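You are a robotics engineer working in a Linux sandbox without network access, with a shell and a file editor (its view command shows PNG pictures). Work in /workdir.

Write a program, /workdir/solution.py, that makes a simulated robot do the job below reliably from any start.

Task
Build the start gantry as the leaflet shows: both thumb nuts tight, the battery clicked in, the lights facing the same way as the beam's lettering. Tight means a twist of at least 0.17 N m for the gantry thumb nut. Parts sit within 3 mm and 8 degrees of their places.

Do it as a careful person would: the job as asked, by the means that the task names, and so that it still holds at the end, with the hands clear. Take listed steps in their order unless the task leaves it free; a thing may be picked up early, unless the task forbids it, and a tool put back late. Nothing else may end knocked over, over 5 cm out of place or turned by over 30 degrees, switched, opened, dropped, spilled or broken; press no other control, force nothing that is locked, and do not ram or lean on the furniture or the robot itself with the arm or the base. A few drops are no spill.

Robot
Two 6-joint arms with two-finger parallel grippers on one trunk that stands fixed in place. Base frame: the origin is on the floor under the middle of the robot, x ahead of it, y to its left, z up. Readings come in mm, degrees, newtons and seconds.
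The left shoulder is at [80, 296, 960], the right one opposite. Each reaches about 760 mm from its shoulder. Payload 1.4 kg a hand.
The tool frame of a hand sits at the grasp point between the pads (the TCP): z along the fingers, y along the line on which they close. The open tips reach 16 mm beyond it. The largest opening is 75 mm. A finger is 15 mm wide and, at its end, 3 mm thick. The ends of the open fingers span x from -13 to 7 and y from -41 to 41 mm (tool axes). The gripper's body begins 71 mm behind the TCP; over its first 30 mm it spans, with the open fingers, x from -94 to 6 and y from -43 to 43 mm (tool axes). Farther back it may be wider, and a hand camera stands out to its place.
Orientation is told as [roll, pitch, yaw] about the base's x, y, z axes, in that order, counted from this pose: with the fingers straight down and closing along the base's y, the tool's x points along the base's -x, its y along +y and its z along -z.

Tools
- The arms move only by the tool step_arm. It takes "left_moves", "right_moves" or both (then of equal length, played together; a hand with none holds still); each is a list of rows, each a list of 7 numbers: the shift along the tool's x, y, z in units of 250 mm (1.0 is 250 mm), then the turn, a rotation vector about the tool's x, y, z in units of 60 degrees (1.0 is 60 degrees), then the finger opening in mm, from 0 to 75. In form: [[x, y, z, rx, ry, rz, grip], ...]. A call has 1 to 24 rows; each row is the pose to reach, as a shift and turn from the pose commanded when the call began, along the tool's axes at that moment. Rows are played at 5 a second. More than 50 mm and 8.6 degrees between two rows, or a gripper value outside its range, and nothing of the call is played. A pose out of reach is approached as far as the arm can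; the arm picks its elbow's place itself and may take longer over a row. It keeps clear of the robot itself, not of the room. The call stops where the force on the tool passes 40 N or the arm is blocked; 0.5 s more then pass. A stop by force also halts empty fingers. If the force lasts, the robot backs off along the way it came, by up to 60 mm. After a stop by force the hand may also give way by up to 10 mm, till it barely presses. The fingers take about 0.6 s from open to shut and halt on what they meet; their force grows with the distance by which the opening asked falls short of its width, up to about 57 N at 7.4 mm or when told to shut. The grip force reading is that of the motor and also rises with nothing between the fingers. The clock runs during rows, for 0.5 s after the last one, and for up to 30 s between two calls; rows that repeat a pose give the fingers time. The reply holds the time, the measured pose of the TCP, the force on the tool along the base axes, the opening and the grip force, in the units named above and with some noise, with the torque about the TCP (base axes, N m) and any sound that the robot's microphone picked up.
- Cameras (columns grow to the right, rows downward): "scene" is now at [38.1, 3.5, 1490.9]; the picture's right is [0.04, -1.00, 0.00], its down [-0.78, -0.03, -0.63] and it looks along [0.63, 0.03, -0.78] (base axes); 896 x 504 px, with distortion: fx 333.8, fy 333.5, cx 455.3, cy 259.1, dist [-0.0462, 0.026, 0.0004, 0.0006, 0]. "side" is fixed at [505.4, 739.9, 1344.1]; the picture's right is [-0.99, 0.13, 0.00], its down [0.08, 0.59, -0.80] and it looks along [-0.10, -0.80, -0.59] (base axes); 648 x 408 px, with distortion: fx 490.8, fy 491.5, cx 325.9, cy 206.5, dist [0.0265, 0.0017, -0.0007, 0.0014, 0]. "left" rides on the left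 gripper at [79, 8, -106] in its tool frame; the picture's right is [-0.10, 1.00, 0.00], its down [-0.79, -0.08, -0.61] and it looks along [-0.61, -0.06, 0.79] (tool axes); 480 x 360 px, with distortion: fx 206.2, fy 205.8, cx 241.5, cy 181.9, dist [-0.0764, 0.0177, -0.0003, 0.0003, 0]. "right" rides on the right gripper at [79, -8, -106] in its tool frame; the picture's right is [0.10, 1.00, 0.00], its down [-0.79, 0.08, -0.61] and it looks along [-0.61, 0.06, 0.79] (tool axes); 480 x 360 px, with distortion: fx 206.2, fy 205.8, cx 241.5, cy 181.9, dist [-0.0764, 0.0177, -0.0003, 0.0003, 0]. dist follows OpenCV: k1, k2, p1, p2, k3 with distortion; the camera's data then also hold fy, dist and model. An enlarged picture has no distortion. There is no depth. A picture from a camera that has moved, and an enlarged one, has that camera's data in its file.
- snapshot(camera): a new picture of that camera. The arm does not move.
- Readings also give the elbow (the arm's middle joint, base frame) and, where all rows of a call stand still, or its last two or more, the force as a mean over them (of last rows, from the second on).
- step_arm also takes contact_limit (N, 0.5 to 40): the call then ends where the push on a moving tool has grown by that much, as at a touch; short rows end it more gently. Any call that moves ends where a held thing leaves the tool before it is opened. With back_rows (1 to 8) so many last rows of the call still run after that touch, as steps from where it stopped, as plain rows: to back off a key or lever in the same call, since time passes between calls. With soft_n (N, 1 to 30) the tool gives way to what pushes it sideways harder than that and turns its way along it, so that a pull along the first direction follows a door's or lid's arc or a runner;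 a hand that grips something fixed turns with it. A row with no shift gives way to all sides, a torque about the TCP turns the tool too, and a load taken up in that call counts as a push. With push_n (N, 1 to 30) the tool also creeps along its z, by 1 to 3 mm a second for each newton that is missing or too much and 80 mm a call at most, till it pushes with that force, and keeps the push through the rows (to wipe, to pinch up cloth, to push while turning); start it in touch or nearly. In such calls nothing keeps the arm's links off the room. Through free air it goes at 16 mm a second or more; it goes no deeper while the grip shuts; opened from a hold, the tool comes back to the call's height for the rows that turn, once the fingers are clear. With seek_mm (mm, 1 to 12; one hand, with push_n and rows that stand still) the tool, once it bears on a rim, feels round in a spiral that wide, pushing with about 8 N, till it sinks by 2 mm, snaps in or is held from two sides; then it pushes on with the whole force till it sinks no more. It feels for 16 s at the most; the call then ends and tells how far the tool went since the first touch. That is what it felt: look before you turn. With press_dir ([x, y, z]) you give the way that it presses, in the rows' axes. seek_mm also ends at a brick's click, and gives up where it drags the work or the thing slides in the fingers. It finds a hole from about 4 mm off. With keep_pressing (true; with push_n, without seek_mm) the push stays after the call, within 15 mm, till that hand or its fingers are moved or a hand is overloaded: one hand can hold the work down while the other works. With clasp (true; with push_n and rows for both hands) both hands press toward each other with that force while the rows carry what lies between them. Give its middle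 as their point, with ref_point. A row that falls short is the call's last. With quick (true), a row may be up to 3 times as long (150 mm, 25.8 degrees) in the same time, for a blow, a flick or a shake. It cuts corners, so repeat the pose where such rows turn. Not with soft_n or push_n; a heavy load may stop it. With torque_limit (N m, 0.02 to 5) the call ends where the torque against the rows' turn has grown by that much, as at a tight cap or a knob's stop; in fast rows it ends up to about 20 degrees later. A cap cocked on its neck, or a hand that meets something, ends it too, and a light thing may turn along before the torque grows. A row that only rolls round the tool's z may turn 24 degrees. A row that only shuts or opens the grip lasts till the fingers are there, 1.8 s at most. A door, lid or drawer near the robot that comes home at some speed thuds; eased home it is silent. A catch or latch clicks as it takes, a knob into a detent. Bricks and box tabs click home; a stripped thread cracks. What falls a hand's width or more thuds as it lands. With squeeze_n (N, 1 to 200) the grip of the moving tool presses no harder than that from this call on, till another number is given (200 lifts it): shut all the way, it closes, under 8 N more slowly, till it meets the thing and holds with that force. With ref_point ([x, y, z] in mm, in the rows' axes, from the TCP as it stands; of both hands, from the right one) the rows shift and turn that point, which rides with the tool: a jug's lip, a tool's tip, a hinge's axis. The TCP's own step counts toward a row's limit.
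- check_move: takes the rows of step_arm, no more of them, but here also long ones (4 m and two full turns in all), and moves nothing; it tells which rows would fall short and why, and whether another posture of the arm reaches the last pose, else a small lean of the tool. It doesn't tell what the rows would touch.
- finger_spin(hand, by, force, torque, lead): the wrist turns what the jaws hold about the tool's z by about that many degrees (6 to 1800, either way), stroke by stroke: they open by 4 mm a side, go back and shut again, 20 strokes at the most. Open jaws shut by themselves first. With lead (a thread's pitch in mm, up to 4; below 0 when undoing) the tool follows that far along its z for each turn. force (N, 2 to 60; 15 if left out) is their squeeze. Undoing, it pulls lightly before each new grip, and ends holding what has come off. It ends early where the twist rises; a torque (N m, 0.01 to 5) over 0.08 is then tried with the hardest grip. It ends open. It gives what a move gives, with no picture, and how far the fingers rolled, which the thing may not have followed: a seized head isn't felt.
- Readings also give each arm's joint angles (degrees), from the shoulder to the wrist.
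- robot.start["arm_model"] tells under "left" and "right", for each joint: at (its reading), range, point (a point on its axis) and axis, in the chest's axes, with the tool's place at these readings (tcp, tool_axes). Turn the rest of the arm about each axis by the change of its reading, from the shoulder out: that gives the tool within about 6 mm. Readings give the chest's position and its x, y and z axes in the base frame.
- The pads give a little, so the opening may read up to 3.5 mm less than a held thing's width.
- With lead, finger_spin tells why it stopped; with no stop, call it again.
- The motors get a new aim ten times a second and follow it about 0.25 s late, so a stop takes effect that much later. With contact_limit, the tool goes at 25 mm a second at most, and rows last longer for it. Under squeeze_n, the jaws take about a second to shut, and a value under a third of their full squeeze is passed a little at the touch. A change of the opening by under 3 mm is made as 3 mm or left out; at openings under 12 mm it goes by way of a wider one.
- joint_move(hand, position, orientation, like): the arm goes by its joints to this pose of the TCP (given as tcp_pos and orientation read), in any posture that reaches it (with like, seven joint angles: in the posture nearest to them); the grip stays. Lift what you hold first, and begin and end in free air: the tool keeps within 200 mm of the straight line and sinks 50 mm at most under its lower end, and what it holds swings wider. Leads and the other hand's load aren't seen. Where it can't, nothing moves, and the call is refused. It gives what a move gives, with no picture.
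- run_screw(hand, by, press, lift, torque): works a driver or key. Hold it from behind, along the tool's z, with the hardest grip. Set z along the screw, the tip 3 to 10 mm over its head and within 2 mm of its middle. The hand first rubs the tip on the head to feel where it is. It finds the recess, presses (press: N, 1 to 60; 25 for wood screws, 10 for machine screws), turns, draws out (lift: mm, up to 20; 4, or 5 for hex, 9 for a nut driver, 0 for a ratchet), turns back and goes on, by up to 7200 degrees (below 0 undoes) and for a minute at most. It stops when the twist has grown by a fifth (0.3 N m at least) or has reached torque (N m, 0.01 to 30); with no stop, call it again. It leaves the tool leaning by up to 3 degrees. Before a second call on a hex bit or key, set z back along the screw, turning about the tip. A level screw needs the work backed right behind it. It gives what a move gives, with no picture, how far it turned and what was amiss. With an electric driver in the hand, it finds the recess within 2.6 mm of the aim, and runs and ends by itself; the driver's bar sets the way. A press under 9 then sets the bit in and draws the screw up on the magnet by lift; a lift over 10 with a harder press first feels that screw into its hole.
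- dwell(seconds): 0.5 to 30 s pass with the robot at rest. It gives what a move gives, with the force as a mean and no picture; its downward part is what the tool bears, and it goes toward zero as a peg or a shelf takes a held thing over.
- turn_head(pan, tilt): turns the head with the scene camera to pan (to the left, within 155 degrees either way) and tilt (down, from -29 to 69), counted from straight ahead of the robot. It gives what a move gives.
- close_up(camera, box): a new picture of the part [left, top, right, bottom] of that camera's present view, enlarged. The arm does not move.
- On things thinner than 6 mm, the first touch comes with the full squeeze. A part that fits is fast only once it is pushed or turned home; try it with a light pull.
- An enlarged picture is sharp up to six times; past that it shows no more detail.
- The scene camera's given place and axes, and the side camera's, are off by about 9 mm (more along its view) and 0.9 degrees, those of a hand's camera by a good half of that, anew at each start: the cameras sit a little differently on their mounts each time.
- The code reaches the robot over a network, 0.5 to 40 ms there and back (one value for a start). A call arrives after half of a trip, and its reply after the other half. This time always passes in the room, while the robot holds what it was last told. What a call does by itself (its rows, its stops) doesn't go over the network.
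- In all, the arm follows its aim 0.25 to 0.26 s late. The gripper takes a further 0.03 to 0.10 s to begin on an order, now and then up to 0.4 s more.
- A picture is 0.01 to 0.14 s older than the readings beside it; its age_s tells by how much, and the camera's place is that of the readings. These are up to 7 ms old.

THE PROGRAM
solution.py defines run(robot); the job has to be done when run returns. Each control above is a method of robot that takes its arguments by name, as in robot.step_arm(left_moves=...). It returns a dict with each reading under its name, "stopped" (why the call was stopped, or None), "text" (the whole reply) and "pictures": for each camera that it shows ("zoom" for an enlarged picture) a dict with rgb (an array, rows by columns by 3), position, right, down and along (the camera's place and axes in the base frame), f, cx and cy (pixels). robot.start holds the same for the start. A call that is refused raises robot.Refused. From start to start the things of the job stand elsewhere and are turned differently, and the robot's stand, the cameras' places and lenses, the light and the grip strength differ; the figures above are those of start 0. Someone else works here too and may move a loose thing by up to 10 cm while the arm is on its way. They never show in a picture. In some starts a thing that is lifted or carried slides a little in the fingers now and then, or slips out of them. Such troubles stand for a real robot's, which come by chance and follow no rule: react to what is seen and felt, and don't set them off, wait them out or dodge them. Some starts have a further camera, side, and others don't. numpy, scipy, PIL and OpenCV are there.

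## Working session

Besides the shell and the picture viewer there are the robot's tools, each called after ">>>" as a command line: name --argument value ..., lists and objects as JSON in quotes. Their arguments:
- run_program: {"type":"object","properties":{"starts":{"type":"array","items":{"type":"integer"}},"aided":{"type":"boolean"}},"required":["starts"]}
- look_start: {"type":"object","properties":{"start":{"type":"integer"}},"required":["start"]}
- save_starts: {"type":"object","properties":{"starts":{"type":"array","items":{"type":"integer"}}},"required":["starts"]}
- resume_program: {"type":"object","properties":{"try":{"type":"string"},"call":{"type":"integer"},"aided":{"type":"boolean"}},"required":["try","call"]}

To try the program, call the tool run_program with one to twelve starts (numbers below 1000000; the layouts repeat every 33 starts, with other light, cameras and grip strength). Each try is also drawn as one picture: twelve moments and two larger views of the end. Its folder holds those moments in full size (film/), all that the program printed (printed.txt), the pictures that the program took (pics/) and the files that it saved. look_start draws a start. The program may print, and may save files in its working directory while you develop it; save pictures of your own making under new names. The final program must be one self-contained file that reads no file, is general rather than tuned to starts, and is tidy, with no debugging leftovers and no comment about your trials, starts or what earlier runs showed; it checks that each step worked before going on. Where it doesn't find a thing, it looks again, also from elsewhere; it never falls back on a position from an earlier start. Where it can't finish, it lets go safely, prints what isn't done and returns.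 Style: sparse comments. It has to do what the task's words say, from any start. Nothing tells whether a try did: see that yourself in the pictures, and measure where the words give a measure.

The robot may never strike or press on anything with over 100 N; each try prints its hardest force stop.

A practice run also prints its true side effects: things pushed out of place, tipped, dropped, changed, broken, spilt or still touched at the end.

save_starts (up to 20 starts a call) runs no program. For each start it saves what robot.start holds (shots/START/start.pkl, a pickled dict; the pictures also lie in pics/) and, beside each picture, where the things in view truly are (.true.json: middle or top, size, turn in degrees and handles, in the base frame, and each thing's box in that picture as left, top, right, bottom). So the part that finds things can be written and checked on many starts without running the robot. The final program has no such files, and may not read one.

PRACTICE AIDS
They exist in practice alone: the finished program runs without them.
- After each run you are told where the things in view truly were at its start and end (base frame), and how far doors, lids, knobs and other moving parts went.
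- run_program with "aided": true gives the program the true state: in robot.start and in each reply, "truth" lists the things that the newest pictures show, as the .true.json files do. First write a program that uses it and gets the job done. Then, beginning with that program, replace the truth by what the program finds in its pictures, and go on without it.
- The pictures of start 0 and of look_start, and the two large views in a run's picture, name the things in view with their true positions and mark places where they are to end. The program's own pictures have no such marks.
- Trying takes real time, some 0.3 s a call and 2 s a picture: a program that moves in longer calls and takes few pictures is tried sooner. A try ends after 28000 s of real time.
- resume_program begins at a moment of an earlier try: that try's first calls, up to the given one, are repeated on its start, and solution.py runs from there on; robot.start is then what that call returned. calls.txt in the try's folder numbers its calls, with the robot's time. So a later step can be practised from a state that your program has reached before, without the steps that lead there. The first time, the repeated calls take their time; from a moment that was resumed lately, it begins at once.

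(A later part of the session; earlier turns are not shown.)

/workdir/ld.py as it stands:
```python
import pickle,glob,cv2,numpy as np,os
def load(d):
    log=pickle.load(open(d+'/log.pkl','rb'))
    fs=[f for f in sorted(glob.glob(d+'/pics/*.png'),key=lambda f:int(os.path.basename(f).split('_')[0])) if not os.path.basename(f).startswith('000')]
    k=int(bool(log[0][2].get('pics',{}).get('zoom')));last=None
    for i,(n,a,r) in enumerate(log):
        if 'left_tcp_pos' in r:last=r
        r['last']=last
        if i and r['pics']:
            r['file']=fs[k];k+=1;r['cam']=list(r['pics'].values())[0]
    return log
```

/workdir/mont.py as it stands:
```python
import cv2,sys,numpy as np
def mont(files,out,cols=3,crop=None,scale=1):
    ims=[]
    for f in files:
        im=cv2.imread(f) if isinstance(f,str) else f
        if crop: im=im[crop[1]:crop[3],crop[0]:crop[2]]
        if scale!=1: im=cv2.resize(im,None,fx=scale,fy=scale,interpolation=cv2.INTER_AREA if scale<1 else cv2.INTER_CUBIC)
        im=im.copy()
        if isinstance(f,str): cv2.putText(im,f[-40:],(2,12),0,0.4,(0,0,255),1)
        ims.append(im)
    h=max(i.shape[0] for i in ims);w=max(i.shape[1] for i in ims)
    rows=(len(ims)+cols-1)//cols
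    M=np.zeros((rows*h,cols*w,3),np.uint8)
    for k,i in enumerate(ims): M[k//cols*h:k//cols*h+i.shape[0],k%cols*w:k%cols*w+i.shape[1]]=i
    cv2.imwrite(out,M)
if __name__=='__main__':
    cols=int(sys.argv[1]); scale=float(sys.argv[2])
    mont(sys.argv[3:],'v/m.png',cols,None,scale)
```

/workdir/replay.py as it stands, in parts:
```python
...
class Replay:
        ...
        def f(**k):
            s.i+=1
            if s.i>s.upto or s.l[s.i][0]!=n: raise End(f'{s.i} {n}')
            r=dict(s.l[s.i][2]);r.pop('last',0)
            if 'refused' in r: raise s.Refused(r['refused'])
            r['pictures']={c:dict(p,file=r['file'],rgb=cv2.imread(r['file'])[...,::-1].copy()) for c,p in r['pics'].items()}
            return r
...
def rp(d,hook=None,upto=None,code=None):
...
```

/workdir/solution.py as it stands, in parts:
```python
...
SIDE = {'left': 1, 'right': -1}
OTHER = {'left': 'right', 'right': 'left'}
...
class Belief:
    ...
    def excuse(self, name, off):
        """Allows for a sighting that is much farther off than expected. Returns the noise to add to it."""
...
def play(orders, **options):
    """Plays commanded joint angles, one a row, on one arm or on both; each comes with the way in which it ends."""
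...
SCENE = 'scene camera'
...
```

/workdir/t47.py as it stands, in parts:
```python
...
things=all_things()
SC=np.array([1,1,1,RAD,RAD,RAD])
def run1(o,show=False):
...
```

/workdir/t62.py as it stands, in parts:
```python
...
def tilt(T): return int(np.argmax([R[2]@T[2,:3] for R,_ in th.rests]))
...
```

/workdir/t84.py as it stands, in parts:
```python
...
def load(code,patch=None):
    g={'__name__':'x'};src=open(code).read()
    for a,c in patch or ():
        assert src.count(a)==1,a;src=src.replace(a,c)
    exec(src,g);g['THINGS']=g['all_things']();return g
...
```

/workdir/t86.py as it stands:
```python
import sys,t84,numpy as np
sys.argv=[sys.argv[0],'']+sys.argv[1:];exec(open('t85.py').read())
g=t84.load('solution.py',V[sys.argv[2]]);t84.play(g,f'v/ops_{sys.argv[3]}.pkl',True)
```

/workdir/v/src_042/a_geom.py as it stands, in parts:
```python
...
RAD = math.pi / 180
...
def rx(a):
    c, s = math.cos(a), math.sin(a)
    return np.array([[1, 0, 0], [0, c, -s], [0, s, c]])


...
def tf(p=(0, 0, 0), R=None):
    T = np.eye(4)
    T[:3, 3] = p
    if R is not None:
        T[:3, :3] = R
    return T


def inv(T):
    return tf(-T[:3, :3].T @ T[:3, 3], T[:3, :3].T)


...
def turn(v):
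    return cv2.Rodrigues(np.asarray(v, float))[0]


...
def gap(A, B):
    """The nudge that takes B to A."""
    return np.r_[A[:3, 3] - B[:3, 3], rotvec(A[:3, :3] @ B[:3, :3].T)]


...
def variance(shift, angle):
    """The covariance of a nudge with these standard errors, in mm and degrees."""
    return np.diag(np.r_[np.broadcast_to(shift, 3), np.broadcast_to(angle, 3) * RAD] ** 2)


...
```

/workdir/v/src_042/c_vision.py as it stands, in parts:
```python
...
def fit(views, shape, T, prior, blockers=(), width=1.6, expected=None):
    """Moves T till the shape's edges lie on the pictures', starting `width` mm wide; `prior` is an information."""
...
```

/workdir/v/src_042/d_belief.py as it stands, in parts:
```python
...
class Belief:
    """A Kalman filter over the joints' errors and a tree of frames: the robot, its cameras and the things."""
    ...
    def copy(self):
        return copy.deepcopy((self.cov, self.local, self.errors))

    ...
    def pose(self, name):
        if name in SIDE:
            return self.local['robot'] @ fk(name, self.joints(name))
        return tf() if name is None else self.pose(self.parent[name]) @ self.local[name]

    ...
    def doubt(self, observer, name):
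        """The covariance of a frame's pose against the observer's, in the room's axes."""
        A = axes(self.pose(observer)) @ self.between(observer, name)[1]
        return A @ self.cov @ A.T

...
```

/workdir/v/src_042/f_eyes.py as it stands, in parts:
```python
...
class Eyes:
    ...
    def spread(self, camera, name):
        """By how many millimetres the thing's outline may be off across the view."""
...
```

View /workdir/v/m.png

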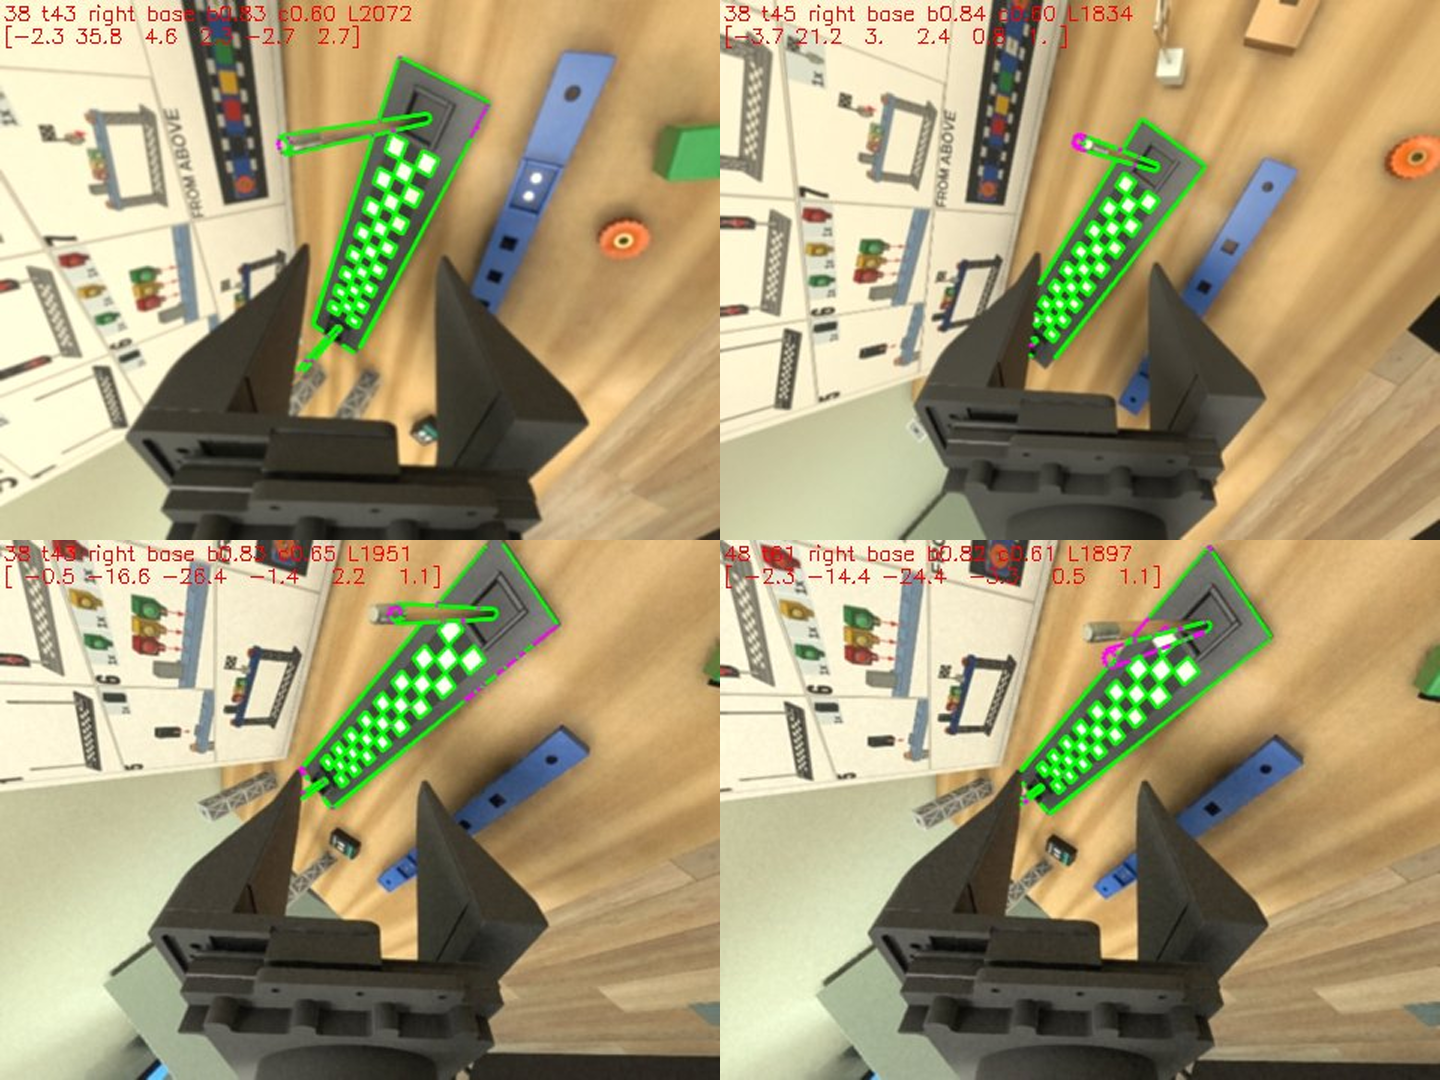

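```bash
cd /workdir; cat t47.py; cat > t87.py <<'E'
"""t87.py upto RUN..: dump the hand cameras' base measure calls"""
import sys,pickle,copy,os,numpy as np
import replay
for d in sys.argv[2:]:
    out=[]
    def hook(g):
        E=g['Eyes']; pic=E.picture
        def picture(s,*a,**k):
            v=pic(s,*a,**k); v.rec=s.robot.log[-1][2]; v.wood0=v.wood; return v
        E.picture=picture;f=E.measure
        def w(s,views,name,*a,**k):
            if name=='base' and views[0].camera[0]!='s' and s.spread(views[0].camera,name)>1.5:
                out.append(dict(run=d,name=name,a=copy.deepcopy(a),k=copy.deepcopy(k),n=len(s.robot.log),belief=copy.deepcopy(s.belief.__dict__),known=list(s.known),
                    width={h:x.width for h,x in s.arms.items()},views=[(v.camera,v.rec['file'],v.rec['pics']['zoom'],v.wood0) for v in views]))
            return f(s,views,name,*a,**k)
        E.measure=w;E.trace=lambda *a:None;g['checkpoint']=lambda *a:None
    replay.rp('runs/'+d,hook,int(sys.argv[1]))
    pickle.dump(out,open(f'v/cal_{d}.pkl','wb'));print(d,len(out))
E
export OMP_NUM_THREADS=1
(RP=/workdir/v/rp1 python3 t87.py 180 042_start250 042_start263 040_start200 037_start143 042_start254 042_start257 042_start259 038_start183 038_start177 | grep -v replay) & (RP=/workdir/v/rp2 python3 t87.py 180 042_start253 042_start251 040_start208 042_start256 042_start258 042_start260 042_start261 042_start262 038_start176| grep -v replay); wait
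```

```text
"""t47.py setfile..: re-evaluates dumped measure/identify calls with the current src"""
from dev import *
import types
things=all_things()
SC=np.array([1,1,1,RAD,RAD,RAD])
def run1(o,show=False):
    global e
    b=Belief();b.__dict__.update(copy.deepcopy(o['belief']))
    e=Eyes.__new__(Eyes);e.belief=b;e.things=things;e.known=list(o['known']);e.phantoms=[];e.surprise=0;e.votes={n:np.zeros(len(t.guises)) for n,t in things.items()}
    e.arms={h:types.SimpleNamespace(width=w,q=b.joints(h)) for h,w in o['width'].items()}
    vs=[]
    for cam,f,p,wood in o['views']:
        v=View(dict(p,rgb=cv2.imread(f)[...,::-1].copy()),b.pose(cam),wood);v.camera=cam;vs.append(v)
    got=[];e.trace=lambda views,name,best,bl,*a:got.append((best,bl))
    T0=b.pose(o['name'])if o['name'] in b.local else None
    r=getattr(e,o['fn'])(vs if o['fn']=='measure' else vs[0],o['name'],*o['a'],**o['k'])
    if not got: return None
    f,bl=got[-1]
    off=gap(f.pose@nearest_twin(things[o['name']],f.pose,T0),T0)/SC if T0 is not None else 0*SC
    return f,off,r if o['fn']=='measure' else 'id',vs[0],bl
if __name__=='__main__':
  for s in sys.argv[1:]:
    s,_,lim=s.partition(':');print(s)
    for o in pickle.load(open(f'v/set_{s}.pkl','rb'))[:int(lim or 99)]:
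        x=run1(o)
        if x: f,off,r,v,_=x;print(f"f{o['k0']:03d} {v.camera[:5]} b{f.backed:.2f} c{f.coloured:.2f} L{f.length:.0f} {off.round(1)} {r}")
042_start253 13
042_start251 8
040_start208 10
042_start256 9
042_start258 9
042_start260 6
Trying again: stopped in row 5 (right hand): the held thing left the tool; the commanded pose is now the measured one.
042_start261 10
042_start262 8
Trying again: stopped in row 7 (right hand): the held thing left the tool; the commanded pose is now the measured one.
038_start176 12
Trying again: stopped in row 5 (left hand): the held thing left the tool; the commanded pose is now the measured one.
042_start250 12
042_start263 12
040_start200 13
037_start143 13
042_start254 11
042_start257 9
042_start259 8
038_start183 9
Trying again: stopped in row 6 (right hand): the held thing left the tool; the commanded pose is now the measured one.
038_start177 9
```

```bash
cd /workdir; cat dev.py; cat > t88.py <<'E'
from t47 import *
import glob,time
np.set_printoptions(precision=1,suppress=True,linewidth=200)
for fn in sorted(glob.glob('v/cal_*.pkl'))[int(sys.argv[1])::2]:
    for o in pickle.load(open(fn,'rb')):
        o['fn']='measure';x=run1(o)
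        if not x: continue
        f,off,r,v,bl=x
        b=Belief();b.__dict__.update(copy.deepcopy(o['belief']));T=b.pose('base');v.pose=b.pose(v.camera)
        prior=np.linalg.inv(3*b.doubt(v.camera,'base')+variance(.3,.15))/12;sh=things['base'].shape
        t=time.time();f0=fit([v],sh,f.pose,prior,bl,1.2,T)
        tr=[fit([v],sh,f.pose@tf(R=turn(np.array([math.cos(a),math.sin(a),0])*m*RAD)),prior,bl,2.4,T) for m in(1.5,3) for a in np.arange(0,6.2,math.pi/3)]
        g=max(tr,key=lambda f:f.score);d=gap(g.pose,f.pose)/SC
        if np.linalg.norm(d[3:])>0.4: print(o['run'],o['n'],v.camera[:5],f'L{f.length:.0f} b{f.backed:.3f}>{f0.backed:.3f}>{g.backed:.3f} s{f0.score:.0f}>{g.score:.0f}',d,'off',off,[int(np.linalg.norm(gap(h.pose,g.pose)[3:])<0.3*RAD) for h in tr],f'{time.time()-t:.1f}s',flush=True)
E
export OMP_NUM_THREADS=1; python3 t88.py 0 > v/a.txt & python3 t88.py 1 > v/b.txt; wait; cat v/a.txt v/b.txt | sort
```

```text
import pickle,glob,os,sys,json,time
DIM={}
def D(n,v): return DIM.setdefault(n,v)
for f in sorted(glob.glob('/workdir/src/*.py')): exec(compile(open(f).read(),f,'exec'))
from ld import load
from mont import mont
np.set_printoptions(precision=2,suppress=True,linewidth=200)
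def campose(c):
    U,_,V=np.linalg.svd(np.array([c['right'],c['down'],c['along']]).T);return tf(c['position'],U@V)
def mkview(r,pose=None):
    c=dict(r['cam']);c['rgb']=cv2.imread(r['file'])[...,::-1].copy()
    if 'dist' in c:
        K=np.array([[c['f'],0,c['cx']],[0,c['fy'],c['cy']],[0,0,1]]);K2=K.copy();K2[1,1]=c['f'];c['rgb']=cv2.undistort(c['rgb'],K,np.array(c['dist'],float),None,K2)
    return View(c,campose(c) if pose is None else pose,(195,158,104))
def draw(view,items,up=1,blockers=(),crop=None):
    im=np.clip(view.image[...,::-1],0,255).astype(np.uint8).copy()
    if up!=1: im=cv2.resize(im,None,fx=up,fy=up,interpolation=cv2.INTER_CUBIC)
    al=[]
    for shape,T in items:
        e=seen_edges(view,shape,T,blockers,.5)
        if e is None: continue
        b=edge_terms(view,e,T,.2)[3]
        for (u,v),k in zip((e['uv']+.5)*up-.5,b): cv2.circle(im,(int(u*16),int(v*16)),14,(0,255,0) if k>.5 else (255,0,255),-1,cv2.LINE_AA,4)
        al.append(e['uv']*up)
    if crop and al:
        al=np.vstack(al);c=(al.min(0)+al.max(0))/2;x=int(np.clip(c[0]-crop[0]/2,0,max(0,im.shape[1]-crop[0])));y=int(np.clip(c[1]-crop[1]/2,0,max(0,im.shape[0]-crop[1])));im=im[y:y+crop[1],x:x+crop[0]]
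    return im
def shapes():
    return {'gantry base':base_shape(),'gantry beam':beam_shape(),'truss tower':tower_shape(),'gantry thumb nut':nut_shape(),'block battery':battery_shape(),'red start light':light_shape(RED),'yellow start light':light_shape(YELLOW),'green start light':light_shape(GREEN),'chequered flag':flag_shape()}
def nearest_truth(r,th,name):
    v=campose(r['cam']);c=r['cam'];best=None
    for t in th:
        if t['name']==name:
            d=(t['centre']-v[:3,3])@v[:3,:3];e=np.hypot(d[0]/d[2]*c['f']+c['cx']-(448 if c['position'][2]>1400 else 240),d[1]/d[2]*c['f']+c['cy']-(252 if c['position'][2]>1400 else 180))
            if best is None or e<best[0]: best=(e,t)
    return best[1]
SC=np.array([1,1,1,RAD,RAD,RAD])
def spread(a,b): return np.linalg.inv(variance(a,b))
def dimfit(obs,keys,iters=4,widths=(1.2,.8,.5,.3,.2,.2),prior=1.0):
    """obs: list of dicts(views=[(view,maker)],T,belief,expected); makers build shapes from DIM."""
    d0=np.array([DIM[k] for k in keys],float);n=len(keys)
    for w in widths:
      for it in range(2):
        cache={}
        def get(mk):
            if mk not in cache:
                s=mk();ds=[]
                for k in keys:
                    DIM[k]+=1e-5;s2=mk();DIM[k]-=1e-5
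                    ds.append((s2.edges[:,[0,1,2,15]]-s.edges[:,[0,1,2,15]])/1e-5 if len(s2.edges)==len(s.edges) else np.zeros((len(s.edges),4)))
                cache[mk]=(s,np.array(ds))
            return cache[mk]
        A=np.eye(n)/prior**2;b=(d0-np.array([DIM[k] for k in keys]))/prior**2;keep=[]
        for o in obs:
            H=np.zeros((6+n,6+n));g=np.zeros(6+n);T=o['T'];bs=[]
            for v,mk in o['views']:
                s,ds=get(mk);e=seen_edges(v,s,T,o.get('blockers',()),2.5*w)
                if e is None: continue
                idx,bulge=LAST;r,J,wt,bk=edge_terms(v,e,T,w);bs.append(np.average(bk,weights=e['weight']))
                dP=(ds[:,idx,:3]+ds[:,idx,3:]*bulge)@T[:3,:3].T
                J=np.c_[J,(dP*J[:,:3]).sum(2).T];H+=(J.T*wt)@J;g+=(J.T*wt)@r
            o['b']=np.mean(bs) if bs else 0
            H[:6,:6]+=o['belief'];g[:6]+=o['belief']@gap(o['expected'],T);Hi=np.linalg.inv(H[:6,:6])
            A+=H[6:,6:]-H[6:,:6]@Hi@H[:6,6:];b+=g[6:]-H[6:,:6]@Hi@g[:6];keep.append((Hi,H[:6,6:],g[:6]))
        dd=np.linalg.solve(A,b)
        for k,x in zip(keys,dd): DIM[k]+=x
        for o,(Hi,B,g) in zip(obs,keep): o['T']=nudged(o['T'],Hi@(g-B@dd))
    print('  '.join(f'{k} {DIM[k]:.2f}({s:.2f})' for k,s in zip(keys,np.sqrt(np.diag(np.linalg.inv(A))))),'| backed',np.array([o['b'] for o in obs]))
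037_start143 117 right L2504 b0.774>0.775>0.804 s1623>1709 [ 0.5  0.4 -0.6  0.4 -1.2  0.3] off [-1.7 -3.2 -5.4 -0.9  0.1  0.1] [0, 0, 1, 1, 1, 0, 0, 0, 1, 1, 1, 0] 0.7s
037_start143 141 right L1315 b0.804>0.809>0.809 s849>850 [ 0.2  0.2 -0.4  0.1 -0.4 -0.1] off [ 0.1  3.5  2.1  0.5 -0.9 -0.2] [1, 1, 1, 1, 1, 1, 1, 1, 1, 1, 1, 1] 0.4s
037_start143 44 right L2606 b0.709>0.709>0.808 s1588>1881 [-0.1  0.2  0.5 -0.5 -3.2 -0.1] off [ 3.1 10.3 12.3  1.   0.9  0.7] [0, 0, 0, 0, 0, 0, 0, 0, 1, 1, 0, 0] 0.7s
037_start143 95 right L2471 b0.806>0.806>0.810 s1782>1805 [ 0.6  0.5 -0.9  0.3 -0.4  0.1] off [ 1.1 -1.8 -2.7 -0.9 -1.   0.1] [0, 0, 0, 0, 1, 1, 0, 0, 0, 1, 1, 1] 0.7s
038_start176 24 left  L2481 b0.808>0.821>0.821 s1697>1697 [ 0.2 -0.3 -0.   0.7 -1.4  0.6] off [-12.8  -6.6  -2.   -1.2   0.8  -0.1] [0, 0, 1, 1, 1, 1, 0, 0, 0, 1, 0, 1] 0.7s
038_start176 39 right L2461 b0.796>0.783>0.780 s1436>1463 [ 0.4 -0.3 -0.7  0.7  1.6  0.4] off [ -7.6  -6.6 -10.7  -0.6   0.8   1.7] [0, 0, 0, 0, 0, 1, 1, 0, 0, 0, 0, 1] 0.6s
038_start183 27 left  L2423 b0.805>0.829>0.856 s1674>1785 [-0.   0.3 -0.5 -1.2  2.2 -0.5] off [-11.8 -12.   -4.5   0.1  -0.9  -0.2] [1, 1, 0, 0, 0, 0, 1, 1, 0, 0, 0, 0] 0.7s
038_start183 32 left  L1894 b0.842>0.846>0.886 s1723>1839 [-0.2  0.   0.  -0.9  1.7  0.1] off [-0.3  3.2 -0.  -0.1  0.7  0.1] [1, 1, 1, 0, 0, 0, 0, 0, 0, 0, 0, 0] 0.6s
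040_start200 24 left  L2129 b0.700>0.696>0.697 s750>750 [-0.8  0.5  1.3  0.5  1.   0.2] off [ -9.    7.5 -39.4   4.2   6.7  -6.4] [0, 0, 0, 0, 1, 1, 1, 0, 0, 0, 0, 0] 0.6s
040_start200 33 left  L1246 b0.803>0.803>0.832 s993>1040 [-0.2  0.2 -0.2  0.7  2.2 -0. ] off [ -7.5  -1.8 -17.4   0.6   4.1   0.1] [1, 0, 0, 0, 0, 0, 1, 0, 0, 0, 0, 0] 0.6s
040_start200 37 left  L2078 b0.774>0.776>0.769 s1088>1094 [-0.1 -0.1 -0.2  0.2  2.   0.2] off [ 3.9  5.1 -1.   1.1  2.4  0.3] [0, 0, 0, 0, 0, 1, 0, 0, 0, 0, 1, 1] 0.7s
040_start200 76 left  L1219 b0.782>0.780>0.783 s773>775 [-0.3  0.2  0.1  0.2  0.7  0.1] off [-1.6 -9.2 -0.3 -0.6  1.6 -0.6] [1, 1, 0, 1, 1, 1, 1, 0, 0, 1, 0, 1] 0.4s
040_start208 50 right L1778 b0.802>0.812>0.823 s1219>1240 [-1.1 -0.   2.   0.6  1.2  0.4] off [ 0.3  2.6  9.3 -0.6 -0.6  1. ] [1, 0, 0, 0, 0, 1, 0, 0, 0, 0, 0, 0] 0.7s
042_start250 126 right L2176 b0.825>0.826>0.819 s1652>1662 [ 0.7  0.8 -1.   0.3 -0.3  0.1] off [ 7.7 -2.6  5.  -0.2 -1.5 -0.1] [0, 0, 0, 0, 0, 0, 0, 0, 0, 0, 1, 1] 0.7s
042_start250 172 right L1102 b0.778>0.793>0.793 s697>697 [-0.2 -0.   0.1 -0.1 -0.4 -0.2] off [12.6 -0.6  2.1  0.1 -2.8 -0.9] [1, 1, 1, 1, 1, 1, 1, 1, 1, 1, 1, 1] 0.4s
042_start250 24 left  L2381 b0.801>0.791>0.791 s1380>1386 [ 0.   0.1 -0.3 -0.3  0.8 -0.4] off [  0.5   7.3 -11.    0.3   1.9   2.2] [1, 1, 1, 1, 1, 1, 1, 1, 1, 1, 0, 1] 0.6s
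042_start250 28 left  L1957 b0.856>0.866>0.868 s1861>1860 [ 0.2 -0.3 -0.7 -0.7 -0.9 -0. ] off [ 1.3  3.9  0.8  0.4  0.1 -0.1] [0, 0, 0, 1, 0, 0, 0, 0, 0, 0, 0, 0] 0.6s
042_start250 32 left  L1736 b0.820>0.827>0.827 s1125>1126 [-0.2  0.1  0.2 -0.3  0.5 -0.3] off [-0.8  0.6 -2.1 -0.5  0.5 -0.1] [1, 1, 1, 1, 1, 1, 1, 1, 1, 1, 1, 0] 0.6s
042_start250 38 right L2072 b0.826>0.829>0.831 s1494>1503 [ 0.5  0.4 -0.8  0.4 -1.   0. ] off [-2.3 35.8  4.6  2.3 -2.7  2.7] [0, 0, 0, 1, 1, 0, 0, 0, 0, 0, 0, 0] 0.6s
042_start251 24 left  L2481 b0.802>0.807>0.816 s1591>1617 [-0.2  0.1  0.5  0.5 -0.4  0.4] off [  5.8  -1.1 -18.9   1.6   1.9  -3.4] [1, 1, 1, 1, 1, 1, 1, 1, 1, 1, 1, 1] 0.7s
042_start251 44 right L1921 b0.856>0.855>0.836 s1563>1533 [-0.   1.1 -1.8  0.4  0.1  0. ] off [ 0.3  0.   3.1  0.2 -0.6 -0.2] [0, 0, 0, 0, 0, 1, 0, 0, 0, 0, 0, 0] 0.6s
042_start253 117 right L2415 b0.804>0.801>0.804 s1644>1663 [ 0.6  0.8 -0.9  0.3 -0.3  0.1] off [-1.  -1.9 -4.4 -0.2 -1.8  0.2] [0, 0, 0, 1, 1, 1, 0, 0, 0, 0, 1, 0] 0.8s
042_start253 119 right L2415 b0.806>0.809>0.807 s1661>1674 [ 0.6  0.9 -1.   0.3 -0.3  0.1] off [-0.5 -1.3 -3.5 -0.  -2.2  0.2] [0, 0, 0, 0, 1, 1, 0, 0, 0, 0, 1, 0] 0.8s
042_start253 38 right L1834 b0.843>0.843>0.853 s1427>1465 [ 0.5  0.2 -0.8  0.1 -3.1 -0. ] off [-3.7 21.2  3.   2.4  0.8  1. ] [0, 0, 0, 0, 0, 0, 0, 0, 0, 1, 1, 0] 0.5s
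042_start254 24 left  L2375 b0.805>0.789>0.802 s1556>1579 [ 0.1  0.1 -0.3 -0.4  0.4 -0.3] off [-14.6  10.6 -11.7  -1.    3.2   2.5] [0, 0, 0, 0, 0, 0, 0, 0, 0, 1, 1, 0] 0.8s
042_start254 33 left  L1729 b0.825>0.827>0.822 s1193>1203 [ 0.9 -0.7 -1.1 -0.2 -0.3 -0.1] off [ 2.1 -1.7  2.  -0.1 -0.2  0. ] [0, 1, 1, 0, 0, 0, 0, 0, 0, 0, 0, 0] 0.7s
042_start256 39 right L1894 b0.808>0.808>0.803 s1341>1342 [ 0.2  0.6 -0.9  0.5 -0.2  0. ] off [ 2.6 21.4  3.6  5.  -0.3 -3.9] [0, 0, 0, 0, 0, 1, 0, 0, 0, 0, 0, 0] 0.5s
042_start258 25 left  L2364 b0.797>0.786>0.787 s1459>1463 [-0.2 -0.  -0.  -0.3  0.6 -0.1] off [ -7.8   7.5 -23.4   0.8   4.7   2.4] [0, 1, 1, 1, 1, 1, 0, 0, 1, 1, 1, 1] 0.6s
042_start260 40 right L2420 b0.802>0.800>0.798 s1340>1374 [ 0.  -0.1 -0.3  0.1  1.7  0.3] off [-4.8 -2.5 -9.3 -0.1  2.   0.4] [0, 0, 0, 0, 0, 1, 1, 0, 0, 0, 0, 1] 0.6s
042_start260 49 right L1714 b0.809>0.810>0.816 s1323>1333 [ 0.3  0.2 -0.6  0.3 -0.7  0.1] off [-2.2 -1.7 -1.6 -0.2  0.4  0.5] [0, 0, 0, 0, 1, 0, 0, 0, 0, 1, 0, 0] 0.5s
042_start261 53 right L1674 b0.791>0.802>0.805 s1187>1193 [-0.1  0.  -0.  -0.2  0.4  0. ] off [-0.1 -0.6 -1.7 -0.1  0.1  0.4] [1, 1, 1, 1, 1, 1, 1, 1, 1, 1, 0, 0] 0.5s
042_start263 28 left  L2035 b0.885>0.885>0.878 s1957>1943 [ 0.2 -0.3 -0.6 -0.5 -0.9  0.1] off [ 0.3 -1.4 -1.   0.  -0.4  0.2] [0, 0, 0, 1, 0, 0, 0, 0, 0, 0, 0, 0] 0.5s
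042_start263 38 right L1951 b0.825>0.843>0.865 s1573>1596 [-1.1 -1.6  3.6 -1.2  1.9 -0.3] off [ -0.5 -16.6 -26.4  -1.4   2.2   1.1] [0, 1, 0, 0, 0, 0, 0, 0, 0, 0, 0, 0] 0.5s
042_start263 48 right L1897 b0.823>0.826>0.869 s1436>1600 [-1.  -1.2  2.4  0.7  3.7 -0.1] off [ -2.3 -14.4 -24.4  -3.3   0.5   1.1] [0, 0, 0, 0, 0, 0, 1, 0, 0, 0, 0, 0] 0.5s
042_start263 52 right L2486 b0.764>0.772>0.838 s1703>1917 [-0.1  0.1  0.   0.9  3.5 -0.1] off [ 6.7 -3.7 -1.5 -0.1  0.3 -0.5] [0, 0, 0, 0, 0, 0, 1, 0, 0, 0, 0, 0] 0.6s
042_start263 60 right L1984 b0.844>0.857>0.872 s1607>1616 [-0.9 -1.5  3.2 -0.9  1.2 -0.2] off [ -2.2 -15.3 -25.6  -1.8   2.8   1.5] [0, 1, 0, 0, 0, 0, 0, 0, 0, 0, 0, 0] 0.5s
042_start263 65 right L2109 b0.785>0.805>0.867 s1682>1804 [-0.1 -0.4  0.7  0.2  1.8  0.2] off [-2.  10.3  4.4 -0.7  0.6  0.3] [1, 0, 0, 0, 0, 0, 0, 0, 0, 0, 0, 0] 0.5s
```

```bash
cd /workdir; cat > t89.py <<'E'
from t47 import *
import glob,time
np.set_printoptions(precision=1,suppress=True,linewidth=200)
res=[]
for fn in sorted(glob.glob('v/cal_*.pkl'))[int(sys.argv[1])::2]:
    O=pickle.load(open(fn,'rb'))
    cks=sorted(glob.glob('runs/'+O[0]['run']+'/ck*'));fin=pickle.load(open(cks[-1],'rb'))['belief']
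    for o in O:
        o['fn']='measure';x=run1(o)
        if not x: continue
        f,off,r,v,bl=x
        b=Belief();b.__dict__.update(copy.deepcopy(o['belief']));T=b.pose('base');v.pose=b.pose(v.camera);hand=v.camera.split()[0]
        cov=3*b.doubt(v.camera,'base')+variance(.3,.15);prior=np.linalg.inv(cov)/12;sh=things['base'].shape
        b2=copy.deepcopy(b);b2.errors[hand][:3]=fin['errors'][hand][:3];b2.errors[hand][3]=0;b2.local[v.camera]=fin['local'][v.camera];b2.local['robot']=fin['local']['robot']
        M=b2.pose(v.camera)@inv(v.pose);tilt=lambda h:(M@h.pose)[:2,2]/RAD
        cands={'f':[f],'free':[fit([v],sh,f.pose,prior,bl,1.2,T)]}
        t=time.time()
        cands['A']=[fit([v],sh,f.pose@tf(R=rx(a*RAD)),prior,bl,1.2,T) for a in (-3.6,-2.4,-1.2,1.2,2.4,3.6)]
        cands['B']=[fit([v],sh,f.pose@tf(R=rx(a*RAD)),prior,bl,2.4,T) for a in (-3.6,-2.4,-1.2,1.2,2.4,3.6)]
        C=[]
        for a in (-3.6,-2.4,-1.2,1.2,2.4,3.6):
            S=f.pose@tf(R=rx(a*RAD));ax=np.r_[0,0,0,S[:3,0]]
            h=fit([v],sh,S,prior+np.outer(ax,ax)/(0.03*RAD)**2,bl,2.4,S);C.append(fit([v],sh,h.pose,prior,bl,1.2,T))
        cands['C']=C
        cands['D']=[fit([v],sh,f.pose@tf(R=rx(a*RAD)),prior,bl,4,T) for a in (-3,0,3)]
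        res.append((o['run'],o['n'],hand,f.length,{k:[(h.score,h.backed,tilt(h)) for h in c] for k,c in cands.items()}))
pickle.dump(res,open(f'v/r89_{sys.argv[1]}.pkl','wb'))
E
cat > t90.py <<'E'
import pickle,numpy as np
np.set_printoptions(precision=1,suppress=True,linewidth=200)
R=sorted(pickle.load(open('v/r89_0.pkl','rb'))+pickle.load(open('v/r89_1.pkl','rb')),key=lambda r:r[:2]);tot={}
for run,n,hand,L,c in R:
    best={k:max(v+c['free'],key=lambda h:h[0]) if k!='f' else v[0] for k,v in c.items()};top=max(best.values(),key=lambda h:h[0])
    for k,h in best.items(): tot.setdefault(k,[]).append((np.linalg.norm(h[2]),np.linalg.norm(h[2]-top[2])>0.6 and top[0]-h[0]>15))
    if max(np.linalg.norm(h[2]-best['f'][2]) for h in best.values())>0.7: print(run[:3],run[9:],n,hand[0],' | '.join(f'{k} {h[0]:.0f} {h[1]:.2f} {h[2]}' for k,h in best.items()))
for k,v in tot.items(): v=np.array(v);print(k,len(v),'rms %.2f'%np.sqrt((v[:,0]**2).mean()),'>1:',(v[:,0]>1).sum(),'missed',v[:,1].sum())
E
export OMP_NUM_THREADS=1; python3 t89.py 0 & python3 t89.py 1; wait; python3 t90.py
```

```text
037 143 44 r f 1577 0.71 [ 3.6 -0.5] | free 1588 0.71 [ 3.7 -0.5] | A 1880 0.81 [ 0.4 -0. ] | B 1880 0.81 [ 0.4 -0. ] | C 1880 0.81 [ 0.4 -0. ] | D 1880 0.81 [ 0.4 -0. ]
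037 143 117 r f 1616 0.77 [1.4 0.4] | free 1623 0.77 [1.4 0.4] | A 1701 0.80 [0.2 0. ] | B 1708 0.80 [0.2 0. ] | C 1709 0.80 [ 0.2 -0. ] | D 1697 0.80 [0.2 0. ]
038 176 24 l f 1692 0.81 [1.7 0.7] | free 1697 0.82 [0.3 0. ] | A 1697 0.82 [0.3 0. ] | B 1722 0.83 [0.4 0. ] | C 1697 0.82 [0.3 0. ] | D 1697 0.82 [0.3 0. ]
038 176 39 r f 1464 0.80 [0.6 0.2] | free 1436 0.78 [0.7 0.1] | A 1466 0.80 [0.2 0.4] | B 1464 0.78 [ 2.2 -0.5] | C 1468 0.80 [0.6 0.2] | D 1439 0.78 [0.7 0.1]
038 177 29 l f 1698 0.83 [-0.6 -0.5] | free 1693 0.82 [0.5 0. ] | A 1710 0.83 [-0.4 -0.4] | B 1695 0.82 [0.5 0. ] | C 1694 0.82 [0.5 0. ] | D 1695 0.82 [ 0.5 -0. ]
038 183 27 l f 1574 0.81 [-1.8 -1. ] | free 1674 0.83 [-0.6 -0.4] | A 1785 0.86 [0.4 0.2] | B 1785 0.86 [0.4 0.2] | C 1785 0.86 [0.4 0.2] | D 1781 0.86 [0.4 0.2]
038 183 32 l f 1679 0.84 [-1.2 -0.7] | free 1723 0.85 [-1.1 -0.4] | A 1826 0.88 [0.7 0.1] | B 1838 0.89 [0.5 0.2] | C 1840 0.89 [0.5 0.2] | D 1784 0.88 [ 1.3 -0.1]
040 200 33 l f 990 0.80 [-2.   0.4] | free 993 0.80 [-2.   0.4] | A 1040 0.83 [ 0.2 -0.1] | B 1040 0.83 [ 0.3 -0.2] | C 1040 0.83 [ 0.3 -0.2] | D 1040 0.83 [ 0.3 -0.1]
040 200 37 l f 1056 0.77 [-0.4  0.5] | free 1088 0.78 [0.6 1. ] | A 1094 0.77 [1.6 0.3] | B 1091 0.78 [0.6 0.9] | C 1094 0.77 [1.6 0.3] | D 1092 0.78 [0.6 1. ]
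040 208 25 l f 1664 0.80 [0.3 0.1] | free 1665 0.80 [0.3 0.1] | A 1744 0.82 [1.7 0.5] | B 1677 0.81 [0.4 0.1] | C 1743 0.82 [1.9 0.6] | D 1719 0.82 [0.3 0.1]
040 208 50 r f 1194 0.80 [0.2 1.1] | free 1219 0.81 [0.5 1. ] | A 1240 0.82 [1.4 0.5] | B 1238 0.82 [1.4 0.5] | C 1237 0.82 [1.4 0.5] | D 1239 0.82 [1.4 0.5]
042 250 24 l f 1389 0.80 [-0.5 -0.3] | free 1380 0.79 [ 0.2 -0.1] | A 1393 0.79 [ 0.4 -0. ] | B 1381 0.79 [ 0.2 -0.1] | C 1385 0.79 [ 0.3 -0.1] | D 1381 0.79 [ 0.2 -0.1]
042 250 28 l f 1835 0.86 [ 0.1 -0.4] | free 1861 0.87 [0.4 0.2] | A 1861 0.87 [0.4 0.2] | B 1861 0.87 [0.4 0.2] | C 1861 0.87 [0.4 0.2] | D 1861 0.87 [0.4 0.2]
042 250 38 r f 1488 0.83 [0.4 0.4] | free 1494 0.83 [0.4 0.4] | A 1495 0.83 [0.1 0.3] | B 1500 0.83 [-0.5  0.1] | C 1494 0.83 [0.4 0.4] | D 1496 0.83 [0.4 0.3]
042 251 24 l f 1604 0.80 [0.6 0.6] | free 1591 0.81 [0.1 0. ] | A 1656 0.83 [0.8 0.3] | B 1612 0.81 [0.2 0.1] | C 1638 0.82 [0.6 0.2] | D 1610 0.81 [0.2 0.1]
042 253 38 r f 1426 0.84 [ 1.6 -0. ] | free 1427 0.84 [ 1.6 -0. ] | A 1463 0.85 [-0.2 -0.1] | B 1463 0.85 [-1.5 -0. ] | C 1463 0.85 [-0.2 -0.1] | D 1462 0.85 [-0.2 -0.1]
042 254 24 l f 1569 0.81 [ 0.  -0.3] | free 1556 0.79 [0.9 0.3] | A 1579 0.80 [0.5 0. ] | B 1576 0.80 [0.6 0.1] | C 1599 0.81 [ 0.2 -0.1] | D 1557 0.79 [0.9 0.2]
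042 257 28 l f 1564 0.81 [-0.3 -0. ] | free 1500 0.78 [0.5 0.1] | A 1589 0.81 [1.7 0.2] | B 1542 0.80 [-0.8 -0. ] | C 1524 0.79 [0.2 0. ] | D 1523 0.80 [-1.5 -0.1]
042 260 40 r f 1342 0.80 [ 0.5 -0. ] | free 1340 0.80 [ 0.5 -0.1] | A 1374 0.80 [ 2.2 -0.1] | B 1372 0.80 [ 2.1 -0.1] | C 1373 0.80 [ 2.1 -0.1] | D 1372 0.80 [ 2.1 -0.1]
042 260 49 r f 1318 0.81 [0.6 0.1] | free 1323 0.81 [0.7 0. ] | A 1335 0.82 [-0.3 -0.3] | B 1336 0.82 [-0.1 -0.2] | C 1336 0.82 [-0.2 -0.2] | D 1324 0.81 [0.7 0. ]
042 263 38 r f 1543 0.83 [-1.5 -1.3] | free 1573 0.84 [-0.9 -0.9] | A 1597 0.86 [-0.2 -0.6] | B 1596 0.86 [-0.2 -0.6] | C 1593 0.86 [ 0.2 -0.2] | D 1584 0.85 [-0.4 -0.7]
042 263 48 r f 1440 0.82 [-3.2  0.7] | free 1436 0.83 [-2.9  1.2] | A 1604 0.87 [ 0.5 -0. ] | B 1603 0.87 [ 0.5 -0. ] | C 1604 0.87 [ 0.5 -0. ] | D 1600 0.87 [ 0.5 -0. ]
042 263 52 r f 1675 0.76 [-3.   0.5] | free 1703 0.77 [-2.7  0.8] | A 1920 0.84 [ 0.6 -0.3] | B 1919 0.84 [ 0.6 -0.3] | C 1922 0.84 [ 0.6 -0.3] | D 1924 0.84 [ 0.6 -0.2]
042 263 60 r f 1589 0.84 [-0.8 -0.9] | free 1607 0.86 [-0.3 -0.6] | A 1607 0.86 [-0.2 -0.6] | B 1614 0.87 [0.4 0.1] | C 1616 0.87 [0.4 0. ] | D 1607 0.86 [-0.3 -0.6]
042 263 65 r f 1658 0.78 [-1.4 -0. ] | free 1682 0.81 [-0.9  0.2] | A 1802 0.87 [ 0.4 -0.2] | B 1805 0.87 [ 0.4 -0.2] | C 1804 0.87 [ 0.4 -0.2] | D 1806 0.87 [ 0.4 -0.2]
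f 174 rms 0.79 >1: 17 missed 21.0
free 174 rms 0.76 >1: 14 missed 18.0
A 174 rms 0.64 >1: 10 missed 0.0
B 174 rms 0.63 >1: 9 missed 4.0
C 174 rms 0.63 >1: 9 missed 2.0
D 174 rms 0.62 >1: 9 missed 7.0
```

```bash
cd /workdir; cat > t85.py <<'E'
import sys,t84,numpy as np,glob
def variant(z,r,w,held=0,lev=300,only=False):
    return [("""            noise = noise + self.belief.excuse(name, gap(seen.pose, self.belief.pose(name)))
""",f"""            off = gap(seen.pose, self.belief.pose(name))
            hand, holder = camera.split()[0], self.belief.parent.get(name)
            def doubt(hand, size):
                at = self.belief.slot[hand]
                self.belief.cov[at, at] += (size * np.outer(({z}, 0, 0, {r}), {w})).ravel() ** 2
            more = self.belief.excuse(name, off)
            if name == 'base' and camera != SCENE and seen.length > 900:
                doubt(hand, max(np.linalg.norm(off[3:5]), abs(off[2]) / 400))
            else:
                noise = noise + more
            if {held} and holder in SIDE and hand == OTHER[holder]:
                doubt(holder, min(np.linalg.norm(off[:3]), 10) / {lev})
""")]
W1=(0.4,0.6,0.8,1,1,1);W2=(0.2,0.3,0.4,1,1,1)
V={'a':variant(0.5,0.7,W1),'b':variant(0.5,0.7,W1,1),'c':variant(0.5,0.7,W1,1,600),'d':variant(0.5,0.7,W1,1,150),'e':variant(0.7,0.7,W1,1,400)}
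for k in sys.argv[1]:
    g=t84.load('solution.py',V[k]);R=np.array([t84.play(g,f) for f in sorted(glob.glob('v/ops_*.pkl'))])
    print(k,R.mean(0).round(2).tolist(),'\n   sur>25',R[:,4].astype(int),'\n   post',R[:,1].astype(int),'\n   prepos',R[:,6].round(1),flush=True)
E
export OMP_NUM_THREADS=1; python3 t85.py bd > v/a.txt & python3 t85.py ce > v/b.txt; wait; cat v/a.txt v/b.txt;  python3 t86.py b 042_start263 | grep -E "sur (2[5-9]|[3-9][0-9]|[0-9]{3,}) " | cut -c1-170 | tail -n +8; python3 t86.py b 040_start208 | grep -E "sur (2[5-9]|[3-9][0-9]|[0-9]{3,}) " | cut -c1-170
```

```text
b [73.62, 0.19, 1.05, 2.35, 6.88, 4.03, 1.89, 1.1, 0.19] 
   sur>25 [ 4  7  8 12 22  2 29  1  2  1  1  2  1  4  0 14] 
   post [0 0 0 0 0 0 3 0 0 0 0 0 0 0 0 0] 
   prepos [1.9 1.9 2.  2.  2.7 2.1 2.  1.6 1.7 1.5 1.6 1.6 1.7 1.9 1.7 2.3]
d [73.62, 0.19, 1.05, 2.36, 6.81, 3.99, 1.89, 1.12, 0.19] 
   sur>25 [ 4  7  8 12 22  2 28  1  2  1  1  2  1  4  0 14] 
   post [0 0 0 0 0 0 3 0 0 0 0 0 0 0 0 0] 
   prepos [2.  2.  2.  2.  2.7 2.1 2.  1.6 1.7 1.5 1.6 1.6 1.7 1.9 1.7 2.3]
c [73.62, 0.19, 1.06, 2.35, 7.0, 4.1, 1.88, 1.09, 0.19] 
   sur>25 [ 3  7  8 11 25  2 29  1  2  1  1  2  1  4  0 15] 
   post [0 0 0 0 0 0 3 0 0 0 0 0 0 0 0 0] 
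   prepos [1.9 1.9 2.  2.1 2.7 2.1 2.  1.6 1.7 1.5 1.6 1.6 1.7 1.9 1.7 2.2]
e [73.62, 0.19, 1.05, 2.36, 6.75, 4.02, 1.9, 1.1, 0.19] 
   sur>25 [ 4  7  8 11 21  2 29  1  2  1  1  2  1  4  0 14] 
   post [0 0 0 0 0 0 3 0 0 0 0 0 0 0 0 0] 
   prepos [1.9 2.  2.  2.1 2.7 2.1 2.  1.6 1.7 1.5 1.6 1.5 1.7 1.9 1.7 2.3]
272 left  base L2424 sur 25 sp 1.1 [-2.49 -0.42 -1.45 -0.02  0.4  -0.17] [ 0.   -0.01 -0.01 -0.    0.03 -0.  ] [ 1.32  0.57 -0.65  1.06 -1.53  1.5 ]
304 right base L2193 sur 26 sp 1.8 [-2.03  1.63 -1.35 -0.38 -0.17  0.07] [-0.   -0.01  0.02 -0.04 -0.   -0.01] [ 1.85 -1.96  1.57 -2.85 -1.97  1.02]
309 right tower 2 L733 sur 192 sp 0.9 [-0.05  6.14 -3.75  0.36 -0.15  0.08] [ 0.    0.   -0.    0.   -0.    0.01] [ 1.86 -1.95  1.58 -2.92 -1.97  1.09]
317 right tower 2 L739 sur 132 sp 1.1 [-0.1   3.94 -4.08  0.47  0.2  -0.18] [ 0.02  0.02 -0.01 -0.    0.01 -0.02] [ 1.84 -1.91  1.54 -2.91 -1.96  1.09]
327 right tower 2 L741 sur 137 sp 0.8 [ 0.14  2.5  -5.33  0.53  0.31  0.19] [ 0.01  0.01 -0.01 -0.    0.   -0.01] [ 1.83 -1.88  1.52 -2.88 -1.95  1.08]
330 left  tower 2 L581 sur 91 sp 1.8 [-0.2  -2.28  4.87 -0.34 -0.13 -0.77] [-0.03 -0.02  0.   -0.02 -0.   -0.15] [ 1.59 -0.87 -1.04  0.4  -1.93  1.79]
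332 right tower 2 L743 sur 123 sp 1.7 [ 0.06  2.19 -5.06  0.29  0.13  0.56] [ 0.    0.01 -0.   -0.   -0.    0.01] [ 1.84 -1.88  1.51 -2.88 -1.95  1.08]
353 right tower 2 L578 sur 44 sp 0.5 [-0.43 -0.75  4.07  0.03 -0.08 -0.07] [-0.05 -0.07  0.14  0.02 -0.02  0.  ] [ 1.82 -1.88  1.48 -2.84 -1.95  1.1 ]
373 left  beam L693 sur 28 sp 1.7 [-6.3   2.23 -2.52  0.22  0.79 -0.37] [-0.06  0.07 -2.49  0.18  0.75  0.  ] [ 1.88  0.33  0.44  1.03 -1.5   1.96]
443 left  nut 1 L151 sur 25 sp 1.7 [-6.43  0.14  4.65  0.9  -0.02  3.64] [-0.11 -0.12  4.65  0.87 -0.01  0.43] [ 1.81  0.47  0.08  1.11 -1.57  1.71]
644 left  base L276 sur 222 sp 0.9 [ 1.19 -2.01 -4.34 -1.66 -1.32 -0.37] [ 0.11 -0.02 -4.35 -1.66 -1.31 -0.05] [ 1.8   0.75 -0.33  1.17 -1.72  1.63]
46 right base L2357 sur 29 sp 3.1 [ 4.28  1.35  7.07  0.31 -0.24 -1.08] [-0.08 -0.05  0.12 -0.04  0.09 -0.  ] [-2.14 -0.73 -0.07 -2.44  3.76  1.  ]
109 right green light L129 sur 35 sp 3.5 [ 0.64 -2.26 -6.64 -0.5   1.76 -0.07] [ 0.07 -0.14 -6.6  -0.47  1.75 -0.02] [-2.38  0.11  0.34 -2.96  4.18  1.03]
126 right base L2435 sur 56 sp 1.9 [-0.06 -6.68 -3.16 -0.01  0.48 -0.18] [ 0.06  0.07 -0.1   0.02  0.08  0.02] [-2.23 -0.23  0.51 -3.03  4.17  0.73]
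168 right base L1338 sur 66 sp 1.4 [ 7.11  3.21  4.18  0.81 -1.07 -0.92] [ 0.24  0.18 -0.33  0.12 -0.09  0.06] [-2.12  0.36  0.72 -2.91  4.26  0.59]
299 right tower 2 L754 sur 31 sp 0.7 [-0.75  1.24 -1.58  0.03 -0.16  0.21] [ 0.    0.01  0.    0.01 -0.01  0.02] [-2.3   0.84 -0.35 -2.27  4.69  0.53]
306 right tower 2 L757 sur 25 sp 0.6 [-0.26  1.24 -1.8  -0.03  0.15 -0.01] [ 0.02  0.03 -0.02 -0.02  0.01 -0.01] [-2.32  0.91 -0.42 -2.22  4.7   0.52]
348 right beam L619 sur 27 sp 0.9 [2.82 1.48 1.9  0.4  0.14 0.21] [-0.02  0.02  1.81  0.38  0.15  0.  ] [-2.16  0.99 -0.63 -2.14  4.66  0.61]
368 left  beam L854 sur 105 sp 0.9 [-1.41 -3.27 -4.5  -0.81 -1.02 -0.22] [ 0.01  0.    0.   -0.   -0.06 -0.  ] [ 0.12 -0.42  0.55 -3.71  1.01 -0.74]
386 right beam L491 sur 37 sp 0.7 [-0.3   2.29 -1.37 -0.18  0.82 -0.04] [-0.03  0.01 -0.01 -0.    0.1  -0.  ] [-2.    1.87 -0.49 -2.19  4.72  0.91]
417 right beam L483 sur 47 sp 0.6 [ 0.07 -2.4   1.43  0.06  0.4  -0.01] [ 0.01 -0.01  0.02  0.    0.04 -0.  ] [-2.1   1.74 -0.36 -2.16  4.45  0.65]
419 left  beam L886 sur 29 sp 0.8 [ 0.88  2.42 -0.81 -0.02 -0.69  0.09] [ 0.02 -0.01 -0.01 -0.01 -0.05 -0.  ] [ 0.18 -0.28  0.48 -3.7   1.   -0.77]
459 right base L1040 sur 34 sp 1.4 [ 2.76  2.04 -1.55  0.03 -0.54 -1.19] [-0.14  0.1  -0.2   0.07 -0.06 -0.06] [-2.05  1.8  -0.5  -2.03  4.58  0.67]
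472 left  base L1658 sur 36 sp 0.8 [ 0.33 -0.55 -1.06 -0.23 -0.34 -0.05] [-0.02  0.03  0.05 -0.03 -0.14 -0.  ] [ 0.06 -0.3   0.39 -3.57  0.96 -0.94]
```

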